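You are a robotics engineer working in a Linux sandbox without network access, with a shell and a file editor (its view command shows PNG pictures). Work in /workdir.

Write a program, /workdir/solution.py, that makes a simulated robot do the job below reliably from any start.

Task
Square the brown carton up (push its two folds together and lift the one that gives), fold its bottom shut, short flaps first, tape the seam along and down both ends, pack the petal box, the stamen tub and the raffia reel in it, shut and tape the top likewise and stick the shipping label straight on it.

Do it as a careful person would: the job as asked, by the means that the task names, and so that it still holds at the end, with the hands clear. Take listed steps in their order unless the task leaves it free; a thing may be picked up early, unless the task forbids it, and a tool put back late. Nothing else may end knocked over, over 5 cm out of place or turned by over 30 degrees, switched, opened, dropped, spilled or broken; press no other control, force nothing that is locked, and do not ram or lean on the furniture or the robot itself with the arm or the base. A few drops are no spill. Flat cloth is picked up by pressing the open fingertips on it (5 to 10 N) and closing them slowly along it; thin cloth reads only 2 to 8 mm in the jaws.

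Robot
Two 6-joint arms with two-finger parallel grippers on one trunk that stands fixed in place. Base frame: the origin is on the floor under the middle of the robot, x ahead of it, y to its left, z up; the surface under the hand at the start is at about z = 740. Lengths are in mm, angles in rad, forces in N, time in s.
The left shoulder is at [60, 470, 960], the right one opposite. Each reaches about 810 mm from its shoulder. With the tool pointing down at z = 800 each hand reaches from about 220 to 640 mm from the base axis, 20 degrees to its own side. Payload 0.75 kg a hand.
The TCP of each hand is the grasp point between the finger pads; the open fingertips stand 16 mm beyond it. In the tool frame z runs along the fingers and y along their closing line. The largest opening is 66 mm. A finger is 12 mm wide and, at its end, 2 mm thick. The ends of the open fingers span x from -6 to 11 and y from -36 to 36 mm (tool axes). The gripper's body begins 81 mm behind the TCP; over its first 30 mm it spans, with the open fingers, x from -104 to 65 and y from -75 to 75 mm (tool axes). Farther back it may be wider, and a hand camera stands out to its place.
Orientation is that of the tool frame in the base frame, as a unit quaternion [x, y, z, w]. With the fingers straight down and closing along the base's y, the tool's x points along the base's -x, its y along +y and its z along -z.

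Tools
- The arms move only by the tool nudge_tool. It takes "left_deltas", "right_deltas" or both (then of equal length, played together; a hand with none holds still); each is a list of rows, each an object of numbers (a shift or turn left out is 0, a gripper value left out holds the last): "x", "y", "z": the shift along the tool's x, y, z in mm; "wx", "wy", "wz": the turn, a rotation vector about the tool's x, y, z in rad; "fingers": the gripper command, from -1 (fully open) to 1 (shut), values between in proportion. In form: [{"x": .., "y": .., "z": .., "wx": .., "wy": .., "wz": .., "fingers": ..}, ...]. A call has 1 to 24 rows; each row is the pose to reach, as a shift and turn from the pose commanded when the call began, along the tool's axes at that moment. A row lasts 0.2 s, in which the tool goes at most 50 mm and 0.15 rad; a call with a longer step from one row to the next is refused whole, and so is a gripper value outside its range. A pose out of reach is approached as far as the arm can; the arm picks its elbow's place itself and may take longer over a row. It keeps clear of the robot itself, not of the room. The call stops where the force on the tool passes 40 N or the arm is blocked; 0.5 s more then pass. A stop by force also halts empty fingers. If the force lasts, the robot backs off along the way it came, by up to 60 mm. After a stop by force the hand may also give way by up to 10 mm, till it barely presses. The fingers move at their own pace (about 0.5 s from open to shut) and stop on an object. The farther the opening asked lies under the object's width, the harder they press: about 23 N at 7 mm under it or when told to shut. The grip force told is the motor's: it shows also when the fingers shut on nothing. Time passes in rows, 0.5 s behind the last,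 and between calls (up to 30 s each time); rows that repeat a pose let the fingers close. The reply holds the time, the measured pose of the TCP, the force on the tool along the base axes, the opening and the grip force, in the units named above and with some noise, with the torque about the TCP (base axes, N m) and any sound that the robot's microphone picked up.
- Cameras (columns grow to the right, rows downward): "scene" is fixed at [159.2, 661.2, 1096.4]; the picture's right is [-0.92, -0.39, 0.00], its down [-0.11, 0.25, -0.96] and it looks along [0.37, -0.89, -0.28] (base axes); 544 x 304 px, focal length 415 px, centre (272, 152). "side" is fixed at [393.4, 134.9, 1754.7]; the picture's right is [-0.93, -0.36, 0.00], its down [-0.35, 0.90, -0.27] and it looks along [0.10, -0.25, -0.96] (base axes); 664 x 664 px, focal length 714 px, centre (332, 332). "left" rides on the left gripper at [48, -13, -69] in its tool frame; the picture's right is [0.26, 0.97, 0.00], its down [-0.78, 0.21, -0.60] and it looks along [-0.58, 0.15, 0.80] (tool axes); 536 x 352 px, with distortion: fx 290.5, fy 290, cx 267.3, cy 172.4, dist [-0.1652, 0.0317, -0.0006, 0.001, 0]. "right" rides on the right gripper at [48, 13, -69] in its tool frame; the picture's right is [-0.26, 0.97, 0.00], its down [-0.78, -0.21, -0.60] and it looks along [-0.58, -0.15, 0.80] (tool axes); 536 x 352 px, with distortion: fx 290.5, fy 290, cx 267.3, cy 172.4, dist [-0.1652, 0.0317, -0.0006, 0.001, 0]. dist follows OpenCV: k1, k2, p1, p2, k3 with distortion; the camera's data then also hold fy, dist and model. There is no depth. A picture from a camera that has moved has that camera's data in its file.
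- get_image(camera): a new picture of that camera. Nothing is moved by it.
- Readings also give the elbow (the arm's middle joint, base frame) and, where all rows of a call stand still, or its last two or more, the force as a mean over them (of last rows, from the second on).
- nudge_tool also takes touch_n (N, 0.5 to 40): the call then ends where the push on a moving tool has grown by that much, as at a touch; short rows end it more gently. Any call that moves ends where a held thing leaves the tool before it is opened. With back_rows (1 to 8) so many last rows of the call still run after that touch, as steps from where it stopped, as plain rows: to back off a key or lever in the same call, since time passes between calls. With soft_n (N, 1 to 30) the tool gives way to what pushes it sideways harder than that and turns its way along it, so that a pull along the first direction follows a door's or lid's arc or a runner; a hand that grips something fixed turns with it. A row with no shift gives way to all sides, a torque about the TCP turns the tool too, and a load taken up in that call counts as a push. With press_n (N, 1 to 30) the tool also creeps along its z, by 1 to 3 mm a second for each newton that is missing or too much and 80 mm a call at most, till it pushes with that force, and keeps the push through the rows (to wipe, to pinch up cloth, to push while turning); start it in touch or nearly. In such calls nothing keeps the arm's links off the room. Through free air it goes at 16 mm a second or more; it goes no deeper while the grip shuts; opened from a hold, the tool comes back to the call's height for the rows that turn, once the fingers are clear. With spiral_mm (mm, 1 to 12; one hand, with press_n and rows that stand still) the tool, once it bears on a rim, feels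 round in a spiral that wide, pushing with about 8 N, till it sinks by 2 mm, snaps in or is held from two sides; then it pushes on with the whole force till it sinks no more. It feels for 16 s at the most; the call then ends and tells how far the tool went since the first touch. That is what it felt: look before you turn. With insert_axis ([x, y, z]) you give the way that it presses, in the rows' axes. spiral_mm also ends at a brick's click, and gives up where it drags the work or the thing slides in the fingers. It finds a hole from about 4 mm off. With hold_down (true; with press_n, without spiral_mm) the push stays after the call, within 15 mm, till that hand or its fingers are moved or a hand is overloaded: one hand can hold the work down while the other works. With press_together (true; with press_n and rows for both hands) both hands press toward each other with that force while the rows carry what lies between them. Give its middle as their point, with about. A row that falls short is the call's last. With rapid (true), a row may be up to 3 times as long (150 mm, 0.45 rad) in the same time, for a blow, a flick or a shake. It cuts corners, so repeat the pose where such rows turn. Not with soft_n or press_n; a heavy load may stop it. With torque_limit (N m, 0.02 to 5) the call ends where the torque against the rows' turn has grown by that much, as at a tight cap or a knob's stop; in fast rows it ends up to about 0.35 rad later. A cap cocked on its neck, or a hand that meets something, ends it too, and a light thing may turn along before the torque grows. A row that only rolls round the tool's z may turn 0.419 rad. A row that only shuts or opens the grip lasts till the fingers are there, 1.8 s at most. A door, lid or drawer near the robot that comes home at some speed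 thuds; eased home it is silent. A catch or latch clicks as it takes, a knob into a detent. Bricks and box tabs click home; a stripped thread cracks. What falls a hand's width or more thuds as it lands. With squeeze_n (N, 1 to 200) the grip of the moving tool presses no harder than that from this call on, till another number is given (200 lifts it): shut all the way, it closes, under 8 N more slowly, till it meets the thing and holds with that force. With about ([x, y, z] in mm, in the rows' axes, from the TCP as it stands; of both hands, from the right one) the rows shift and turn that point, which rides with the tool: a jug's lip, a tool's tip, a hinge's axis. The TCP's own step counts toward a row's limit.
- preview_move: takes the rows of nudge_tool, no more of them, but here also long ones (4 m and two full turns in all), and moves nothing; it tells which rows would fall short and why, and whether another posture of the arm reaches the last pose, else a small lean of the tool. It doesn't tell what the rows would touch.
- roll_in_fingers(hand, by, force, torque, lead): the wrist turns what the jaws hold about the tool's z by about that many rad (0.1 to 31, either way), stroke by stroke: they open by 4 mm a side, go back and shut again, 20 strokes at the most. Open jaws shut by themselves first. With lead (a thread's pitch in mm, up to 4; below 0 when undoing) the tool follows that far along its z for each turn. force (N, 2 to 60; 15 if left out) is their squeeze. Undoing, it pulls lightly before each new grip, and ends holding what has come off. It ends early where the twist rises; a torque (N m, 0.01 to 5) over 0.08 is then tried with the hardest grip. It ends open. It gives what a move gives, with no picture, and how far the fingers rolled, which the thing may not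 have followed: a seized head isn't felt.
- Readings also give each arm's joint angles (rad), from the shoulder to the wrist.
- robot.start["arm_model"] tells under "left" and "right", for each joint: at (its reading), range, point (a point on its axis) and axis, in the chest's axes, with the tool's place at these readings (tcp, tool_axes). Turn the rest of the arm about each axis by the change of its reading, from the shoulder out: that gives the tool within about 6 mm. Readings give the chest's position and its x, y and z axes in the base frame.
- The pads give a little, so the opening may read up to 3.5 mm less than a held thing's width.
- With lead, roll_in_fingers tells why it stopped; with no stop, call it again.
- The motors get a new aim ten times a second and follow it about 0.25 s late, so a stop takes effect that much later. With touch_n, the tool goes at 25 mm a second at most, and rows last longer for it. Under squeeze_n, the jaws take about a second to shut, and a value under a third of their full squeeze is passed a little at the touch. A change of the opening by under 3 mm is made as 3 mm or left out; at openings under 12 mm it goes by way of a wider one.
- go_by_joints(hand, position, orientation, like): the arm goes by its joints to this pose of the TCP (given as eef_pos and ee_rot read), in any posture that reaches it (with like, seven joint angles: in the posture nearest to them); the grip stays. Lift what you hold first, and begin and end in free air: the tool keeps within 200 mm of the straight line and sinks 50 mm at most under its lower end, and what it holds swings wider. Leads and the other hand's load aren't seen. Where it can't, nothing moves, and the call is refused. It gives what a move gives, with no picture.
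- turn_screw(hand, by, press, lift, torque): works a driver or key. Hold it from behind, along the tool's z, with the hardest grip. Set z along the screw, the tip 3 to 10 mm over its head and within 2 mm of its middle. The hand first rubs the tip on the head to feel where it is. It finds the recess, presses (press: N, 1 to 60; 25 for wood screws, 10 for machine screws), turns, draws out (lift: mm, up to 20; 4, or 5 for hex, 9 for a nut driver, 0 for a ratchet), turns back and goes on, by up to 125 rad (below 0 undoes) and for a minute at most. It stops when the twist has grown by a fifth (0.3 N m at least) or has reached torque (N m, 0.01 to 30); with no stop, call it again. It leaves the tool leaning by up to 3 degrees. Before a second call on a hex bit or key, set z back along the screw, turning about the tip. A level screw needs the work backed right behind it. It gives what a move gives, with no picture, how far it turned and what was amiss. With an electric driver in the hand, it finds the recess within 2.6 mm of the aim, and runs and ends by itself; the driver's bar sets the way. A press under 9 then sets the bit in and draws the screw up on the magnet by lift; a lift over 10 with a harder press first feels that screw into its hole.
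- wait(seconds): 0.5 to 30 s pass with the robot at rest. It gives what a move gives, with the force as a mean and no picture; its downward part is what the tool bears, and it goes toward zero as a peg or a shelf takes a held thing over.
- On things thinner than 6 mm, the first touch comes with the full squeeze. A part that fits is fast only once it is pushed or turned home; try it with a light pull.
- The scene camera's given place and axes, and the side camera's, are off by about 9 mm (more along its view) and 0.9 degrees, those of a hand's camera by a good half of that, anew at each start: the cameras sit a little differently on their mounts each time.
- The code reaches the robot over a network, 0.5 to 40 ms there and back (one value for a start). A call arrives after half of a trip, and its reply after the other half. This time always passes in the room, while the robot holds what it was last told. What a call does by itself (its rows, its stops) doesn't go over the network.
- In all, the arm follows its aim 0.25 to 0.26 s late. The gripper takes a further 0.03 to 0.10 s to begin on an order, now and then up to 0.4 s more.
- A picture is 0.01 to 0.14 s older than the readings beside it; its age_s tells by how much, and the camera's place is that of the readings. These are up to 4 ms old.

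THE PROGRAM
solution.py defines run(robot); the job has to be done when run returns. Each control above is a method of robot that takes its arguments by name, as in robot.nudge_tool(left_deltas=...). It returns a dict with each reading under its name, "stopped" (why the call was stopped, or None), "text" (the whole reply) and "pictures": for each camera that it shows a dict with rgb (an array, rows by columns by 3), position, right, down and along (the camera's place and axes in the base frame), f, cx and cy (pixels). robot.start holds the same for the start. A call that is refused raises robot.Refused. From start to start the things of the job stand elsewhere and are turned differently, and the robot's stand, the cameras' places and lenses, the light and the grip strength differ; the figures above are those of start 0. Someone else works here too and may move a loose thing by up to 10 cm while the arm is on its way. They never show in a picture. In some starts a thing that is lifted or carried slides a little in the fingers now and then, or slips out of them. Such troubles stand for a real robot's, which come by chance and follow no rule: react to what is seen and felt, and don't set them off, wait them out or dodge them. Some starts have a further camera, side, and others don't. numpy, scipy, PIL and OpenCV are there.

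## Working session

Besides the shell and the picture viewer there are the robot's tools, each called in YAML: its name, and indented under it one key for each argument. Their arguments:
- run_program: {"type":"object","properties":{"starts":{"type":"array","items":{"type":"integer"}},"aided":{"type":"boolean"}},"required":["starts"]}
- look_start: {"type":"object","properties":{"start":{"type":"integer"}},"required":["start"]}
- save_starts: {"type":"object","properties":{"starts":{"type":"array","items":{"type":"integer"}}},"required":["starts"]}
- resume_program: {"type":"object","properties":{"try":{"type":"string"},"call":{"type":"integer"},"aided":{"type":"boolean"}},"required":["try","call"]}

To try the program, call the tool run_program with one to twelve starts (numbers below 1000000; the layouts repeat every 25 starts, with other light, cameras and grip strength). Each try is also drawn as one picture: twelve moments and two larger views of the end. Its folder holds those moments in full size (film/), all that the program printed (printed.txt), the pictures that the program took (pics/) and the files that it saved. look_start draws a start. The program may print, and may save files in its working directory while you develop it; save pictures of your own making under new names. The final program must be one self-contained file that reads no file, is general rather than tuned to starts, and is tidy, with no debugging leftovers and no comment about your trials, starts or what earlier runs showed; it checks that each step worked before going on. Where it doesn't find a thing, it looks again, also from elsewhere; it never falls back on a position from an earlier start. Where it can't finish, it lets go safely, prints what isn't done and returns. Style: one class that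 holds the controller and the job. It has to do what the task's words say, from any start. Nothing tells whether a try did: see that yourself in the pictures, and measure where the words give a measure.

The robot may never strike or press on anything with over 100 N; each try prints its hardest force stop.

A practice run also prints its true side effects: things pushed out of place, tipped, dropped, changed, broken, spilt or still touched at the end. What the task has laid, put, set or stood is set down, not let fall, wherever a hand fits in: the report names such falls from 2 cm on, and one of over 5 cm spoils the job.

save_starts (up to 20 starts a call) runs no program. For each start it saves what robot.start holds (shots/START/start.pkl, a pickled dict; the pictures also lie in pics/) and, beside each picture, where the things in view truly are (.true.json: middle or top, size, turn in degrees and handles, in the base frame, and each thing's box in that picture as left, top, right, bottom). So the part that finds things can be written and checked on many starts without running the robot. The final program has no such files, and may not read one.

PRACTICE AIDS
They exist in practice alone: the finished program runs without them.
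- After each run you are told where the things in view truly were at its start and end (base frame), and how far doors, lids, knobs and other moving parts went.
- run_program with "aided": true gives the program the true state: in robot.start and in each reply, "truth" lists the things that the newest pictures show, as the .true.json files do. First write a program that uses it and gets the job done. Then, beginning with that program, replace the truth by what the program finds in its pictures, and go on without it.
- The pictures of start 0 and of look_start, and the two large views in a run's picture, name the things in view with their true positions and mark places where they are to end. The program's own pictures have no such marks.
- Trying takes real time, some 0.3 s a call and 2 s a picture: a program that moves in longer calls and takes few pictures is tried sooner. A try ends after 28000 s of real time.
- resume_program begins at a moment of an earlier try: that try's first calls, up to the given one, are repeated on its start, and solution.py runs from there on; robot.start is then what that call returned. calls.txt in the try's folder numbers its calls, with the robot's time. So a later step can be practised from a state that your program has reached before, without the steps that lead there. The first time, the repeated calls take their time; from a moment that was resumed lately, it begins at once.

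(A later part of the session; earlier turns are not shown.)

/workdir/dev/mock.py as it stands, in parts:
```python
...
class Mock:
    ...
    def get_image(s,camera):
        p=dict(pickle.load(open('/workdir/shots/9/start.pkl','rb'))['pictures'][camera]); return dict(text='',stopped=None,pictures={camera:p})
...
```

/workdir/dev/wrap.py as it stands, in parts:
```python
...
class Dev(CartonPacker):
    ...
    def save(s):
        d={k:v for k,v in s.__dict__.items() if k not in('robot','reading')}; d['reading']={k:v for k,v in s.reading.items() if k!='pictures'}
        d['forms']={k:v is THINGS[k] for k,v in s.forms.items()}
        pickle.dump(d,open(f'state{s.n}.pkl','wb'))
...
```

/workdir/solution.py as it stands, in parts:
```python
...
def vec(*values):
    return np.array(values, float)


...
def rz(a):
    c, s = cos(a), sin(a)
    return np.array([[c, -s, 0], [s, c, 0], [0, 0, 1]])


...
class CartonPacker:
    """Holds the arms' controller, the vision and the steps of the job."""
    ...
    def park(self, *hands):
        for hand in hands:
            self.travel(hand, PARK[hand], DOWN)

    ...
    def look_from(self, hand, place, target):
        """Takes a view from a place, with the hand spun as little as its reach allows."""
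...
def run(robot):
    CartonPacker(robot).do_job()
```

```bash
cd /workdir; sed -n 1560,2060p solution.py
```

```text
        return [self.gun_grip(24, 90), self.gun_grip(38, 190), hanging(vec(440, -490, 1010), 0.45, 50),
                hanging(vec(460, -450, self.rim + 160), 0.9, 68), self.roller_at(100, 45, 12, -130)]

    @staticmethod
    def at_rest(points, roll):
        """Points of the gun where it rests rolled about its handle."""
        turn = ry(GUN_RESTS[roll][0]) @ rx(roll)
        return points @ turn.T - min((GUN @ turn.T)[..., 2].min(), 0) * UP

    def find_fallen_gun(self):
        """Finds the gun by its red handle; returns its roll about the handle and its place."""
        def spot_handle(views):
            return self.spot(views, 'red', block((-58, -13, 0), (58, 13, 0))[None], 38, range(-90, 90, 10), lambda x, y: y < 100)

        def rest(roll):
            solids = self.at_rest(GUN_RESTS[roll][1], roll)
            guesses = [(*((x, y, 0) - rz(turn) @ solids[1].mean(0))[:2], turn) for turn in (yaw, yaw + 180)]
            at, _, _ = self.match(views, 'red or amber', lambda at: placed(solids, *at), guesses, (8, 8, 5))
            return self.cover(views, 'red or amber')(placed(solids, *at)), roll, vec(*at[:2], wrap(at[2]))

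        views = [self.look_at('right', x, y, 0, 400) for x, y in itertools.product((440, 600), (-300, -450, -600))]
        (x, y, _), _ = spot_handle(views)
        views += [self.look_at('right', x, y, side, 380) for side in (-60, 0, 50)]
        (x, y, yaw), score = spot_handle(views)
        if score < 0.35:
            raise RuntimeError('the tape gun is not to be found')
        rests = list(map(rest, GUN_RESTS))
        return max(rests)[1:]

    def ways_to_right(self, roll, at):
        """Ways to raise the fallen gun by its handle's end till it hangs, and to lay it down the right way round.

        It swivels between the pads. One that stands on edge is laid down on edge again and tipped onto its plate.
        """
        on_edge, grip = roll % 180 != 0, placed(self.at_rest(HANDLE_END, roll), *at)
        hang = vec(np.clip(self.gun_home[0] + 130, 590, 640), self.gun_home[1] - 27, TABLE + 298)
        for tilt, lean, yaw, flip in itertools.product((0, 22, -22, 45, -45), (0, 15, -15, 30, -30), (0, -25, 25), (0, 180)):
            first, last, ahead = wrap(at[2] - roll - 90 * on_edge + flip), wrap(yaw + flip), cos(flip)
            R = rz(first) @ rx(lean) @ tool(0, tilt)
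            p = vec(*grip[:2], max(grip[2] + 4, TABLE + 2 - 16 * R[2, 2] + 28 * abs(R[2, 1]) + 8 * abs(R[2, 0])))
            over, clear = (self.within_reach('right', vec(*xy, hang[2]), tool(first, tilt / 2))
                           for xy in (p[:2] - 60 * R[:2, 2], (max(p[0], 400), hang[1])))
            down = [(hang + rz(yaw) @ vec(-back, 0, -sink), rz(yaw) @ rx(tip * on_edge) @ tool(flip, ahead * slope))
                    for back, sink, slope, tip in ((0, 0, 30, 0), (55, 35, 30, 0), (185, 68, 20, 0), (278, 130, 0, 0),
                                                   (278, 210, 0, 10), (278, 252, 0, 50))]
            yield [(p - 110 * R[:, 2], R), (p, R), (p + 90 * UP, R), over, clear,
                   self.within_reach('right', (clear[0] + hang) / 2, tool((first + last) / 2, 0)), *down]

    def right_gun(self):
        """Sees to it that the gun, once it has got away, lies on its plate, clear of the carton and handle first."""
        def room(way):
            return min(self.room(np.concatenate([self.arm_balls('right', *pose, 56) for pose in way[:2]]), prisms), 0)

        prisms = np.array([*self.carton_prisms(), *PLATFORM])
        for _ in range(4):
            roll, at = self.find_fallen_gun()
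            self.things['tape gun'] = x, y, yaw = at
            if roll == 0 and abs(yaw) < 40 and self.edge + 130 < x < max(self.gun_home[0] + 30, 620) and y < self.gun_home[1] + 70:
                return
            way, posture = self.easiest('right', sorted(self.ways_to_right(roll, at), key=room, reverse=True), 0.1)
            self.travel('right', *self.within_reach('right', vec(*way[0][0][:2], CLEAR_HEIGHT), way[0][1]), posture)
            self.settle(2, right=(*way[0], jaws(56)))
            self.move(right=way[1], step=12)
            self.set_grip('right', SHUT)
            if self.holds('right'):
                self.push['right'] = GUN_WEIGHT * UP
                self.move(right=way[2:4], step=20)
                self.move(right=way[4:7], step=20)
                self.push['right'] = np.zeros(3)
                self.move(right=way[7:], step=20)
            self.back_off('right', 80, OPEN, 120)
        raise RuntimeError('the tape gun is not to be had')

    def take_gun(self, needed):
        """The right hand takes the gun by its handle and, if it is needed, brings it over the carton."""
        if not self.gun_at_home:
            self.right_gun()
        for _ in range(3):
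            self.find('right', 'tape gun')
            self.gun = self.things['tape gun']
            p, R = self.gun_grip(22)
            self.travel('right', p + 110 * UP, R)
            if self.unmoved(['right'], 'warm', lambda at: placed(GUN, *at), self.gun, (10, 10, 5)):
                break
        if self.gun_home is None or (self.gun_at_home and np.linalg.norm(self.gun - self.gun_home) > 25):
            self.gun_home = self.gun
        self.settle(1.5, right=(p + 45 * UP, R, OPEN))
        self.move(right=(p, R), step=15)
        self.set_grip('right', SHUT)
        self.hold, self.gun_at_home = vec(13, 0, 0, 0), False
        if self.holds('right'):
            self.push['right'] = GUN_WEIGHT * UP
            self.move(right=self.carry_way()[:None if needed else 1], step=30)
        if not self.holds('right'):
            raise RuntimeError('the tape gun is not in the fingers')

    def sight_gun(self):
        """Measures with the left camera how the gun has settled in the jaws."""
        p, R = self.pose('right')
        hold = self.measure([self.view('left')], 'vivid', lambda at: p + self.held_gun(GUN, at) @ (R @ GUN_IN_HAND).T, self.hold, (6, 3, 4, 3))
        if hold is not None and (np.abs(hold - (12, -4, 0, 2)) < (14, 12, 13, 8)).all():
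            self.hold = hold

    def roll_to(self, x, z, lean, step, y=2.0):
        """Moves the roller along the seam, making up for how far the arm trails to one side; tells whether tape ran."""
        trail = (self.aim['right'][0] - self.pose('right')[0]) @ rz(self.box[2])[:, 1]
        self.move(right=self.roller_at(x, z, lean, y + np.clip(trail, -8, 8)), step=step)
        return self.tape_ran()

    def tape_seam(self):
        """Rolls the tape on from the middle of the seam to its far end; tells whether it was heard to run all the way.

        Where it falls silent, the roller goes back and bears down harder or a little to one side.
        """
        top, taped, self.ripped = CARD / 2 + ROLLER_RADIUS + 2, -34, False
        self.settle(2, right=self.roller_at(-12, top + 14, 12))
        self.sight_gun()
        for depth, y in ((0, 2), (3, 2), (6, 2), (6, 9), (6, -5), (9, 2), (9, 9), (9, -5), (12, 2)):
            self.settle(2, right=self.roller_at(max(taped, -12), top + 8, 12, y))
            self.push['right'] = (GUN_WEIGHT - 9) * UP
            for x in range(max(taped, -12), 121, 11):
                if self.roll_to(x, top - depth, 12, 6, y):
                    taped = x
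                elif x - taped >= 33:
                    break
                if x in (-12, 32, 98):
                    self.sight_gun()
            self.push['right'] = GUN_WEIGHT * UP
            if taped >= 98:
                return True
            self.move(right=self.roller_at(x, top + 10, 12, y), step=8)
        return False

    def tape_wall(self):
        """Hooks the roller over the far end and draws it against the wall, harder and harder as the gun gives way.

        The gun twists in the jaws, which pries them open; the hand leans less by as much, to keep the roll off the rim.
        Returns on how many of the three stretches the tape was heard to run.
        """
        wall, depth, runs = END + CARD / 2 + ROLLER_RADIUS, 17, 0
        self.move(right=self.roller_at(wall + 14, 22, 18), step=12)
        self.settle(2, right=self.roller_at(wall + 14, -6, 18, 2))
        snug, self.ripped = self.opening('right'), False
        for z, lean in ((-6, 18), (-25, 10), (-44, 6)):
            for _ in range(5):
                twist = 3.4 * (self.opening('right') - snug)
                depth += 8 * (twist < 12)
                ran = self.roll_to(wall - depth, z, max(lean - twist, -6), 10)
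                if ran:
                    runs += 1
                    break
        self.move(right=[self.roller_at(wall + 5, -40, 8), self.roller_at(wall + 5, 45, 12, -40)], step=15)
        return runs

    def return_gun(self):
        self.gun = self.gun_home - self.hold[0] * rz(self.gun_home[2])[:, 0]
        way = self.carry_way()
        nearest = np.argmin([np.linalg.norm(p - self.aim['right'][0]) for p, *_ in way])
        self.move(right=way[nearest::-1], step=30)
        self.push['right'] = np.zeros(3)
        self.move(right=self.gun_grip(22, 2), step=12)
        self.back_off('right', 0, OPEN, 120)
        self.gun_at_home = True

    def tape_half(self):
        """Tapes from the middle of the seam down its far end, with a fresh grip on the gun if one pass won't do."""
        seam, wall = False, 0
        for attempt in range(5):
            try:
                needed = not seam or wall < 3
                if attempt:
                    self.move(left=())
                    self.find_box('right')
                self.take_gun(needed)
                if needed:
                    if seam:
                        self.settle(2, right=self.roller_at(90, 30, 12))
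                        self.sight_gun()
                    seam = seam or self.tape_seam()
                    wall = max(wall, self.tape_wall())
                self.return_gun()
            except RuntimeError as why:
                self.recover(why, 'right')
            if seam and self.gun_at_home and wall >= 3 - min(attempt, 1):
                return
        raise RuntimeError('the tape does not stick')

    def stroke(self, normal, turn, place):
        """The way of shut fingertips that clamp two opposite walls and slide the carton round.

        The left one's wall faces `normal` at first. Each station holds both hands' poses and the way that wall faces.
        The flaps that it stands on would dig in if it went along the clamped walls, so then it is lifted a little.
        """
        half = (END if abs(wrap(normal - self.box[2], 180)) < 45 else SIDE) + CARD / 2
        shares = np.linspace(0, 1, 3 + int(abs(turn) / 20))
        clamped = [(share, 3, -25) for share in shares]
        if self.bottom_up and abs((place - self.box[:2]) @ rz(normal)[:2, 1]) > 15:
            clamped = [clamped[0], *[(share, 3, -18) for share in shares], clamped[-1]]
        for share, gap, z in [(0, 30, 80), (0, 26, 20), (0, 20, -25), *clamped, (1, 22, -25), (1, 30, 80)]:
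            facing, middle = normal + share * turn, vec(*(self.box[:2] + share * (place - self.box[:2])), self.rim + z)
            axes = {'left': tool(-50 - facing / 4, np.interp(facing, (50, 85), (54, 46))), 'right': tool(50 + facing / 4, 42)}
            out = rz(facing)[:, 0]
            yield {hand: (*by_tip(middle - MIRROR[hand] * (half + gap) * out, axes[hand]), SHUT) for hand in HANDS}, out

    def shove(self, stroke):
        way = [poses for poses, _ in stroke]
        for hand in HANDS:
            self.travel(hand, *way[0][hand][:2])
        self.move(**way[1])
        self.settle(3, **way[2])
        for poses, out in stroke[3:-2]:
            self.push = {hand: MIRROR[hand] * 10 * out for hand in HANDS}
            self.move(**poses, step=12)
        self.push = {hand: np.zeros(3) for hand in HANDS}
        self.both(way[-2:], step=15)
        self.anchor(*HANDS)
        self.park('left')

    def place_box(self, place, yaw):
        """Brings the shut carton to a place and a heading, by strokes as long as the arms can follow."""
        for attempt in range(9):
            turn = yaw - self.box[2]
            if abs(turn) < 5 and np.linalg.norm(place - self.box[:2]) < max(15, 4 * attempt):
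                return
            choices = [(normal, np.clip(normal + share * turn, 46, 162) - normal) for share in np.linspace(1, 0, 19)
                       for normal in 40 + (self.box[2] - 40) % 90 + vec(0, 90) if normal < 165]
            for normal, by in sorted(choices, key=lambda choice: abs(turn - choice[1])):
                stroke = list(self.stroke(normal, by, place))
                if all(self.ease(hand, [poses[hand] for poses, _ in stroke], USUAL) > 0.08 for hand in HANDS):
                    break
            else:
                raise RuntimeError('the carton is out of reach')
            try:
                self.shove(stroke)
                self.box[:3] = *place, self.box[2] + by
            except RuntimeError as why:
                self.recover(why, *HANDS)
            self.find_box('right')
        raise RuntimeError('the carton does not stay where it is slid')

    def hold_seam(self):
        """The left hand presses on the near end of the seam."""
        p, R, grip = self.astride(29, 6, 0, 1, 56)
        self.travel('left', p + 80 * UP, R)
        self.settle(2, left=(p + 20 * UP, R, grip))
        self.bear('left', -24 * UP)
        self.move(left=(p, R), step=8)

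    def tape(self):
        """Tapes the seam from its middle and down the far end, turns the carton round and does the other half."""
        self.find_box('right')
        self.tape_half()
        self.back_off('left', 30, None, 90)
        self.box[2] -= 180
        self.place_box(self.work, SEAM)
        self.hold_seam()
        self.tape_half()
        self.back_off('left', 30, None, 90)
        self.park('left')
        self.find_box('right')

    # ------------------------------------------------------------ turning the carton over

    def clamp(self, x, height, roll, tilt, gap):
        """Both hands' open fingertips on the long walls, rolled about the line between them."""
        half = SIDE + CARD / 2 + gap + 6 * cos(tilt)
        return {hand: self.on_box(*by_tip(vec(x, -MIRROR[hand] * half, TABLE + height - self.rim), ry(roll) @ tool(90 * MIRROR[hand], tilt)), jaws(50))
                for hand in HANDS}

    def quarter_turn(self, start, lifted, end):
        """Lifts the carton between the pads' ends, which grip only while level, rolls it a quarter and sets it down."""
        self.settle(1.5, **self.clamp(*start, 90, 90, 7))
        self.move(**self.clamp(*start, 90, 90, 0), step=4)
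        for hand in HANDS:
            self.bear(hand, vec(0, 15 * MIRROR[hand], 0))
        self.move(**self.clamp(*start, 90, 90, -1))
        self.both([self.clamp(*lifted, roll, 90, -1) for roll in (90, 60, 30, 0)] + [self.clamp(end[0], end[1] + 15, 0, 84, -1)], step=12, turn=6)
        self.move(**self.clamp(*end, 0, 84, -1), step=4)
        self.push = {hand: np.zeros(3) for hand in HANDS}
        self.move(**self.clamp(*end, 0, 84, 12), step=8)
        self.anchor(*HANDS)

    def turn_over(self):
        """Turns the carton onto its end wall and from there onto its bottom, midway between the goods and the gun."""
        self.place_box(self.flip_place, 4)
        for hand, pose in self.clamp(0, 290, 90, 90, 50).items():
            self.travel(hand, *pose[:2], vec(0, 0, 1, 2, 1, -1))
        self.move(**self.clamp(0, 160, 90, 90, 25))
        self.quarter_turn((0, 145), (-10, 215), (-35, 123))
        self.both([self.clamp(-20, 160, 0, 90, 16), self.clamp(0, 160, 90, 90, 16)])
        self.quarter_turn((0, 156), (-20, 200), (-32, 78))
        self.both([self.clamp(-32, 130, 0, 70, 30), self.clamp(-32, 270, 0, 50, 60)], step=20)
        self.anchor(*HANDS)
        self.rim = TABLE + 2 * HINGE[0] + CARD / 2
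        self.box[3:] = 90, 0, 0, 0, 0
        self.park('left')
        self.find_box('right')

    # ------------------------------------------------------------ packing

    def slot_way(self, name, tilt):
        """The right hand's way down to a thing's place in the carton, with the gripper's body midway between the flaps."""
        along, across, azimuth, _ = SLOTS[name]
        p, R, _ = self.on_box(vec(along, across, TABLE + 2 * CARD + self.forms[name].grip - self.rim), tool(azimuth, tilt))
        return [(p + rise * UP, R) for rise in (CLEAR_HEIGHT - p[2], 190, 25, 0)]

    def stow(self, name):
        """The right hand sets a thing into the carton; one that gets away over the opening ends there all the same."""
        grip = self.pick('right', name, SLOTS[name][3])
        if grip is None:
            return
        high, before, _ = self.grip_way('right', name, self.things[name], *grip)
        self.move(right=[(before[0] + 25 * UP, before[1]), high], step=25)
        way = self.slot_way(name, grip[1])
        try:
            if self.holds('right'):
                self.travel('right', *way[0])
                self.settle(1.5, right=way[1])
                self.move(right=way[2], step=15)
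            if not self.holds('right'):
                raise RuntimeError(f'the {name} slipped out of the fingers')
        finally:
            over = (self.pose('right')[0] - vec(*self.box[:2], 0)) @ rz(self.box[2])
            if abs(over[0]) < END - 15 and abs(over[1]) < SIDE - 15:
                self.loose.remove(name)
        self.set_down('right', *way[3])
        self.move(right=way[2::-1], step=20)
        self.anchor('right')

    def plan_packing(self, names):
        """The next of some goods, and the left hand's plan to bring it if the right one can't get at any; else None."""
        def worth(name, at):
            return self.best_grip('right', name, at, SLOTS[name][3])[0]

        direct = max((worth(name, self.things[name]), name) for name in names)
        if direct[0] > 0.55:
            return direct[1], None
        near = self.box[:2] + (0, 190)
        good, name, *plan = max((plan[0], name, *plan[1:]) for name in names
                                for plan in [self.plan_shift(name, near, lambda at: worth(name, at) if at[1] < 170 else 0)])
        if max(good, direct[0]) <= 0:
            return None
        return (name, plan) if good > direct[0] + 0.15 or direct[0] <= 0 else (direct[1], None)

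    def make_room(self):
        """Draws the carton away from goods that stand too close to it."""
        place = vec(self.box[0], max(self.box[1] - 75, self.things['tape gun'][1] + 200))
        if self.box[1] - place[1] < 25:
            raise RuntimeError('the goods are out of reach')
        self.park('left')
        self.carry_box(place, 4)
        self.back_off('right', 70, jaws(30), 100)

    def pack_next(self):
        """Packs one of the goods, or prepares for that; one that has toppled could roll in the carton, so it goes last."""
        self.find_goods()
        steady = [name for name in self.loose if self.forms[name] is THINGS[name]]
        name, plan = (steady and self.plan_packing(steady)) or self.plan_packing(self.loose) or (None, None)
        if plan:
            self.shift(name, *plan)
        elif name:
            self.park('left')
            self.find_box('right')
            self.stow(name)
        else:
            self.make_room()

    def pack(self):
        for _ in range(14):
            self.persist(self.pack_next)
            if not self.loose:
                return
        raise RuntimeError('the goods could not be packed')

    # ------------------------------------------------------------ labelling

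    @staticmethod
    def label_grip(end, yaw, pitch, slant, roll):
        """The left hand's pose with the label's free end, at a place, between fingers that point down by `pitch`."""
        R = tool(yaw + slant, 90 - pitch, roll)
        return by_tip(end + (19 - 7 * abs(sin(slant))) * rz(yaw)[:, 0], R)

    def label_ways(self, *grip):
        """The left hand's ways to the label and out of the feeder with it, and down onto the carton.

        A slanted pinch skews the label as it bends down, which the hand's heading makes up for.
        """
        x, y, yaw = self.things['label']

        def at_feeder(back, rise):
            return self.label_grip(vec(x, y, TABLE + 74 + rise) - (57 + back) * rz(yaw)[:, 0], yaw, 15, *grip)

        def on_carton(back, rise):
            return self.label_grip(self.on_box(LABEL_PLACE + (-57 - back, 0, rise), DOWN)[0], self.box[2] - grip[0] / 15, 22, *grip)

        return ([at_feeder(*station) for station in ((45, 150), (45, 0), (0, 0), (25, 6), (45, 22), (55, 150))],
                [on_carton(*station) for station in ((-20, 115), (-20, 72), (-20, 56), (-12, 42), (-5, 28), (-1, 15), (0, 6), (26, 9), (45, 30), (60, 120))])

    def best_label_grip(self):
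        """The fingers' slant and roll on the label that leave the arm most reach and room."""
        def worth(grip):
            take, lay = self.label_ways(*grip)
            room = self.room(np.concatenate([self.arm_balls('left', *pose) for pose in take[1:5]])[4:], np.array([*self.carton_prisms(), *PLATFORM]))
            return min(self.ease('left', take + lay, USUAL) / 0.25, room / 20, 1) - abs(grip[0]) / 200

        return max(itertools.product((0, -15, 15, -30), (90, -90)), key=worth)

    def dab(self, x, y):
        """The right hand's shut fingertips press on a spot of the label and stay there."""
        def at(rise):
            return self.on_box(*by_tip(LABEL_PLACE + (x, y, rise), tool(120, 20)), SHUT)

        self.push['right'] = np.zeros(3)
        p, R = self.aim['right']
        if p[2] > self.rim + 80:
            self.travel('right', *at(110)[:2])
        else:
            self.move(right=(p + 22 * UP, R))
        self.settle(3, right=at(18))
        self.bear('right', -8 * UP)
        self.move(right=at(1), step=6)

    def label(self):
        """The left hand lays the label on a long flap, along the seam, and the right one presses it down."""
        self.park('right')
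        self.find('left', 'label')
        grip = self.best_label_grip()
        take, lay = self.label_ways(*grip)
        self.travel('left', *take[0])
        self.move(left=(*take[1], jaws(34)))
        self.settle(1.5, left=take[1])
        for short in (0, 3, 6):
            self.set_grip('left', jaws(34))
            self.move(left=(take[2][0] + short * unit(take[1][0] - take[2][0]), take[2][1]), step=10)
            self.set_grip('left', SHUT)
            if not self.holds('left', 2):
                break
        self.move(left=take[3:], step=12)
        self.move(left=lay[0], step=25)
        self.settle(1, left=lay[1])
        self.move(left=lay[2:7], step=6)
        self.dab(30, 0)
        self.set_grip('left', jaws(8))
        self.move(left=lay[7:9], step=6)
        self.move(left=lay[9])
        self.anchor('left')
        self.park('left')
        for x, y in ((0, 0), (-38, 0), (-42, 24), (0, 24), (42, 24), (42, -24), (0, -24), (-42, -24)):
            self.dab(x, y)
        self.back_off('right', 0, None, 130)
        self.park('right')
        self.check_label()

    def check_label(self):
        """Makes sure that the label lies on the carton's top, in line with its edges."""
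        middle, solids = self.on_box(LABEL_PLACE, DOWN)[0], THINGS['label'].solids - 75 * UP
        views = [self.look_from('left', middle + place, middle) for place in (vec(-90, 90, 240), vec(-20, 170, 220))]
        self.park('left')
        at = self.measure(views, 'white', lambda at: middle[2] * UP + vec(*at[:2], 0) + solids @ rz(at[2]).T,
                          np.r_[middle[:2], self.box[2]], (15, 15, 8))
        if at is None or abs(at[2] - self.box[2]) > 8:
            raise RuntimeError('the label does not lie straight on the carton')

    # ------------------------------------------------------------ the job

    def steps(self):
        """The job's steps, each with its parts."""
        def again(step, look=None):
            return functools.partial(self.persist, step, look)

        return [('find the things', [again(self.calibrate), again(self.survey), again(self.clear_goods, self.find_goods)]),
                ('square the carton up', [again(self.square, self.find_tube)]),
                ('fold its bottom shut', [again(self.stand_up, self.find_fallen_tube), again(self.stiffen), again(self.fold_shut)]),
                ('tape its bottom', [self.tape]),
                ('pack the goods', [self.turn_over, self.pack]),
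                ('fold its top shut', [again(self.fold_shut)]),
                ('tape its top', [self.tape]),
                ('stick the label on', [again(self.label)])]

    def do_job(self):
        steps = self.steps()
        try:
            while steps:
                for part in steps[0][1]:
                    part()
                steps.pop(0)
        except (RuntimeError, ValueError) as why:
            self.let_go(*HANDS)
            print(f'Stopped because {why}. Not done: {", ".join(name for name, _ in steps)}.')


def run(robot):
    CartonPacker(robot).do_job()
```

```bash
cd /workdir; for d in runs/134_start*; do echo $d $(wc -l < $d/calls.txt) $(stat -c %y $d/calls.txt | cut -c12-19) $(ls $d/pics | wc -l) $(tail -1 $d/calls.txt | cut -c1-80); done; ls runs/134_start408
```

```text
runs/134_start408 1122 00:00:00 294 1122 1408.1 s go_by_joints
runs/134_start409 1209 00:00:00 308 1209 1486.3 s go_by_joints
runs/134_start410 1115 00:00:00 286 1115 1395.3 s go_by_joints
runs/134_start412 1178 00:00:00 308 1178 1439.4 s go_by_joints
runs/134_start413 1129 00:00:00 306 1129 1405.0 s go_by_joints
runs/134_start414 1187 00:00:00 308 1187 1475.9 s go_by_joints
runs/134_start415 1246 00:00:00 310 1246 1514.4 s go_by_joints
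runs/134_start416 1290 00:00:00 314 1290 1583.3 s go_by_joints
runs/134_start417 1099 00:00:00 290 1099 1369.6 s go_by_joints
runs/134_start420 1334 00:00:00 332 1334 1613.8 s go_by_joints
runs/134_start421 1093 00:00:00 300 1093 1359.7 s go_by_joints
runs/134_start422 1111 00:00:00 290 1111 1376.7 s go_by_joints
calls.txt
film
film.png
pics
printed.txt
solution.py
```

```bash
cd /workdir; python3 - <<'E'
s=open('tmp/clean_v1.py').read()
i=s.index('def run(robot):')
s=s[:i]+'''def run(robot):
    from PIL import Image
    d = CartonPacker(robot)
    far = vec(410, -135, 800) + rz(-20) @ vec(122, 0, 0)
    near = vec(410, -135, 800) - rz(-20) @ vec(122, 0, 0)
    for name, hand, place, target in (('far', 'right', vec(660, -340, 1000), far), ('near', 'left', vec(200, 40, 1030), near)):
        d.look_from(hand, place, target)
        Image.fromarray(robot.get_image(camera=hand)['pictures'][hand]['rgb']).save(f'inspect_{name}.png')
        d.park(hand)
'''
open('tmp/inspect_sol.py','w').write(s)
E
cp tmp/inspect_sol.py solution.py
```

```text
(no output)
```

resume_program:
  try: "134_start408"
  call: 1122

```text
start 408: the program ran to its end; ended at 1418 s after 10 calls; force stops 2, the hardest at 40 N; side effects: none; picture: runs/135_start408/film.png
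truly, at the start (base frame, mm): brown carton middle [395.0, -196.0, 742.0], turned -91.0 degrees; petal box middle [302.0, 76.0, 760.0], turned -77.0 degrees; brown carton inside top [351.0, -195.0, 828.0], turned -91.0 degrees; stamen tub middle [408.0, 180.0, 769.0], turned -94.0 degrees; raffia reel middle [400.0, 84.0, 765.0], turned -88.0 degrees; shipping label middle [535.0, 145.0, 815.0], turned -112.0 degrees; label feeder middle [559.0, 136.0, 777.0], turned -112.0 degrees; brown carton left bottom flap middle [306.0, -159.0, 749.0], turned to 0.0 degrees (shut 90.0, open 0.0); brown carton front bottom flap middle [301.0, -194.0, 742.0], turned to 0.0 degrees (shut 90.0, open 0.0); brown carton left wall middle [396.0, -161.0, 749.0], turned to 2.0 degrees (shut 90.0, open 0.0); brown carton left top flap middle [486.0, -162.0, 749.0], turned to 0.0 degrees (shut 90.0, open 0.0); brown carton front top flap middle [489.0, -197.0, 742.0], turned to 0.0 degrees (shut 90.0, open 0.0); brown carton back bottom flap middle [299.0, -364.0, 752.0], turned to 0.0 degrees (shut 90.0, open 0.0); brown carton back wall middle [392.0, -366.0, 752.0], turned to 178.0 degrees (shut 90.0, open 0.0); brown carton back top flap middle [486.0, -367.0, 752.0], turned to 0.0 degrees (shut 90.0, open 0.0)
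truly, at the end (base frame, mm): brown carton middle [450.0, -49.0, 792.0], turned -21.0 degrees; petal box middle [441.0, -143.0, 766.0], turned -23.0 degrees; brown carton inside top [418.0, -129.0, 748.0], turned -21.0 degrees; stamen tub middle [366.0, -63.0, 776.0], turned 68.0 degrees; raffia reel middle [340.0, -136.0, 773.0], turned 85.0 degrees; shipping label middle [422.0, -87.0, 845.0], turned -111.0 degrees; red tape gun middle [449.0, -605.0, 769.0], turned -23.0 degrees
truly, parts that move: brown carton left bottom flap turns from 90 (shut) to 0 (open) degrees: 0 at the start, 0 to 96.9 on the way, 89.7 at the end; brown carton front bottom flap turns from 90 (shut) to 0 (open) degrees: 0 at the start, -2.9 to 90.3 on the way, 90 at the end; brown carton left wall turns from 90 (shut) to 0 (open) degrees: 2 at the start, 2 to 135 on the way, 89.3 at the end; brown carton left top flap turns from 90 (shut) to 0 (open) degrees: 0 at the start, 0 to 98.2 on the way, 90 at the end; brown carton front top flap turns from 90 (shut) to 0 (open) degrees: 0 at the start, -4 to 90.3 on the way, 90.3 at the end; brown carton back bottom flap turns from 90 (shut) to 0 (open) degrees: 0 at the start, -8.7 to 90.3 on the way, 90 at the end; brown carton back wall turns from 90 (shut) to 0 (open) degrees: 178 at the start, 45 to 178 on the way, 90.7 at the end; brown carton back top flap turns from 90 (shut) to 0 (open) degrees: 0 at the start, -3.5 to 90.3 on the way, 90.1 at the end
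```

```bash
cd /workdir; cp tmp/clean_v1.py solution.py; ls -d runs/135*; ls runs/135*
```

```text
runs/135_start408
calls.txt
film
film.png
inspect_far.png
inspect_near.png
pics
printed.txt
solution.py
```

```bash
cd /workdir; python3 - <<'E'
from PIL import Image
a,b=[Image.open(f'runs/135_start408/inspect_{n}.png').resize((804,528),Image.LANCZOS) for n in ('far','near')]
m=Image.new('RGB',(1608,528)); m.paste(a,(0,0)); m.paste(b,(804,0)); m.save('tmp/a.png')
E
```

```text
(no output)
```

View /workdir/tmp/a.png

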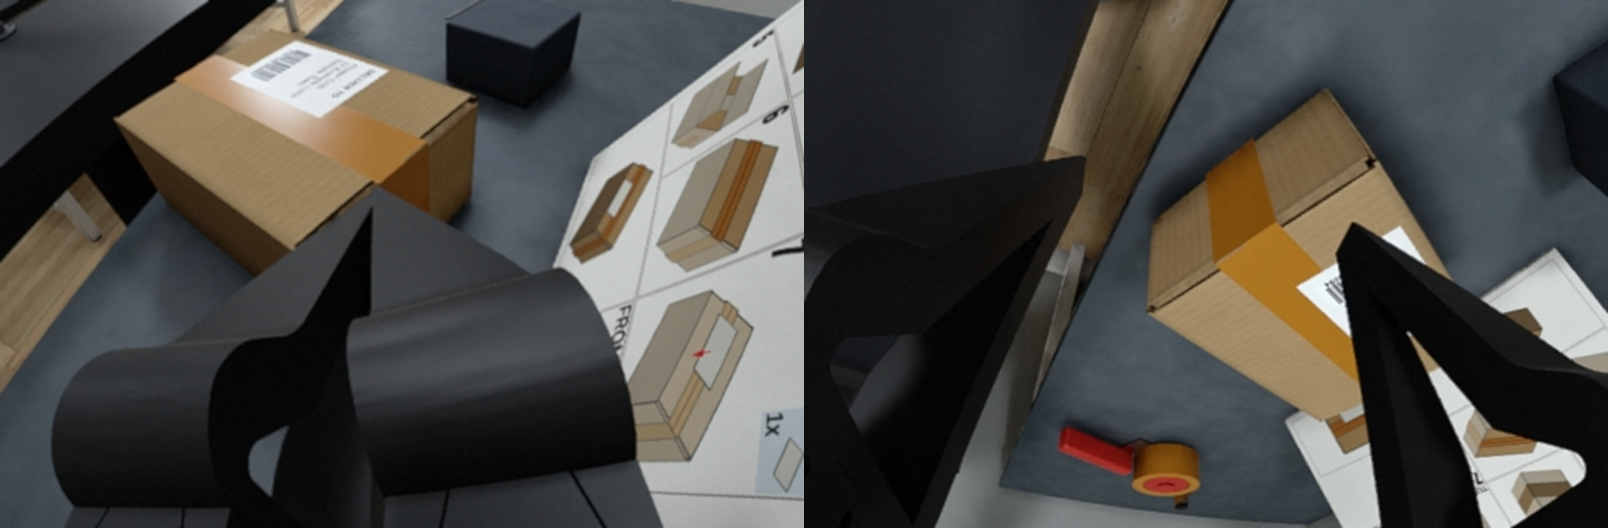

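```bash
cd /workdir; cmp solution.py tmp/clean_v1.py && echo same
```

```text
same
```

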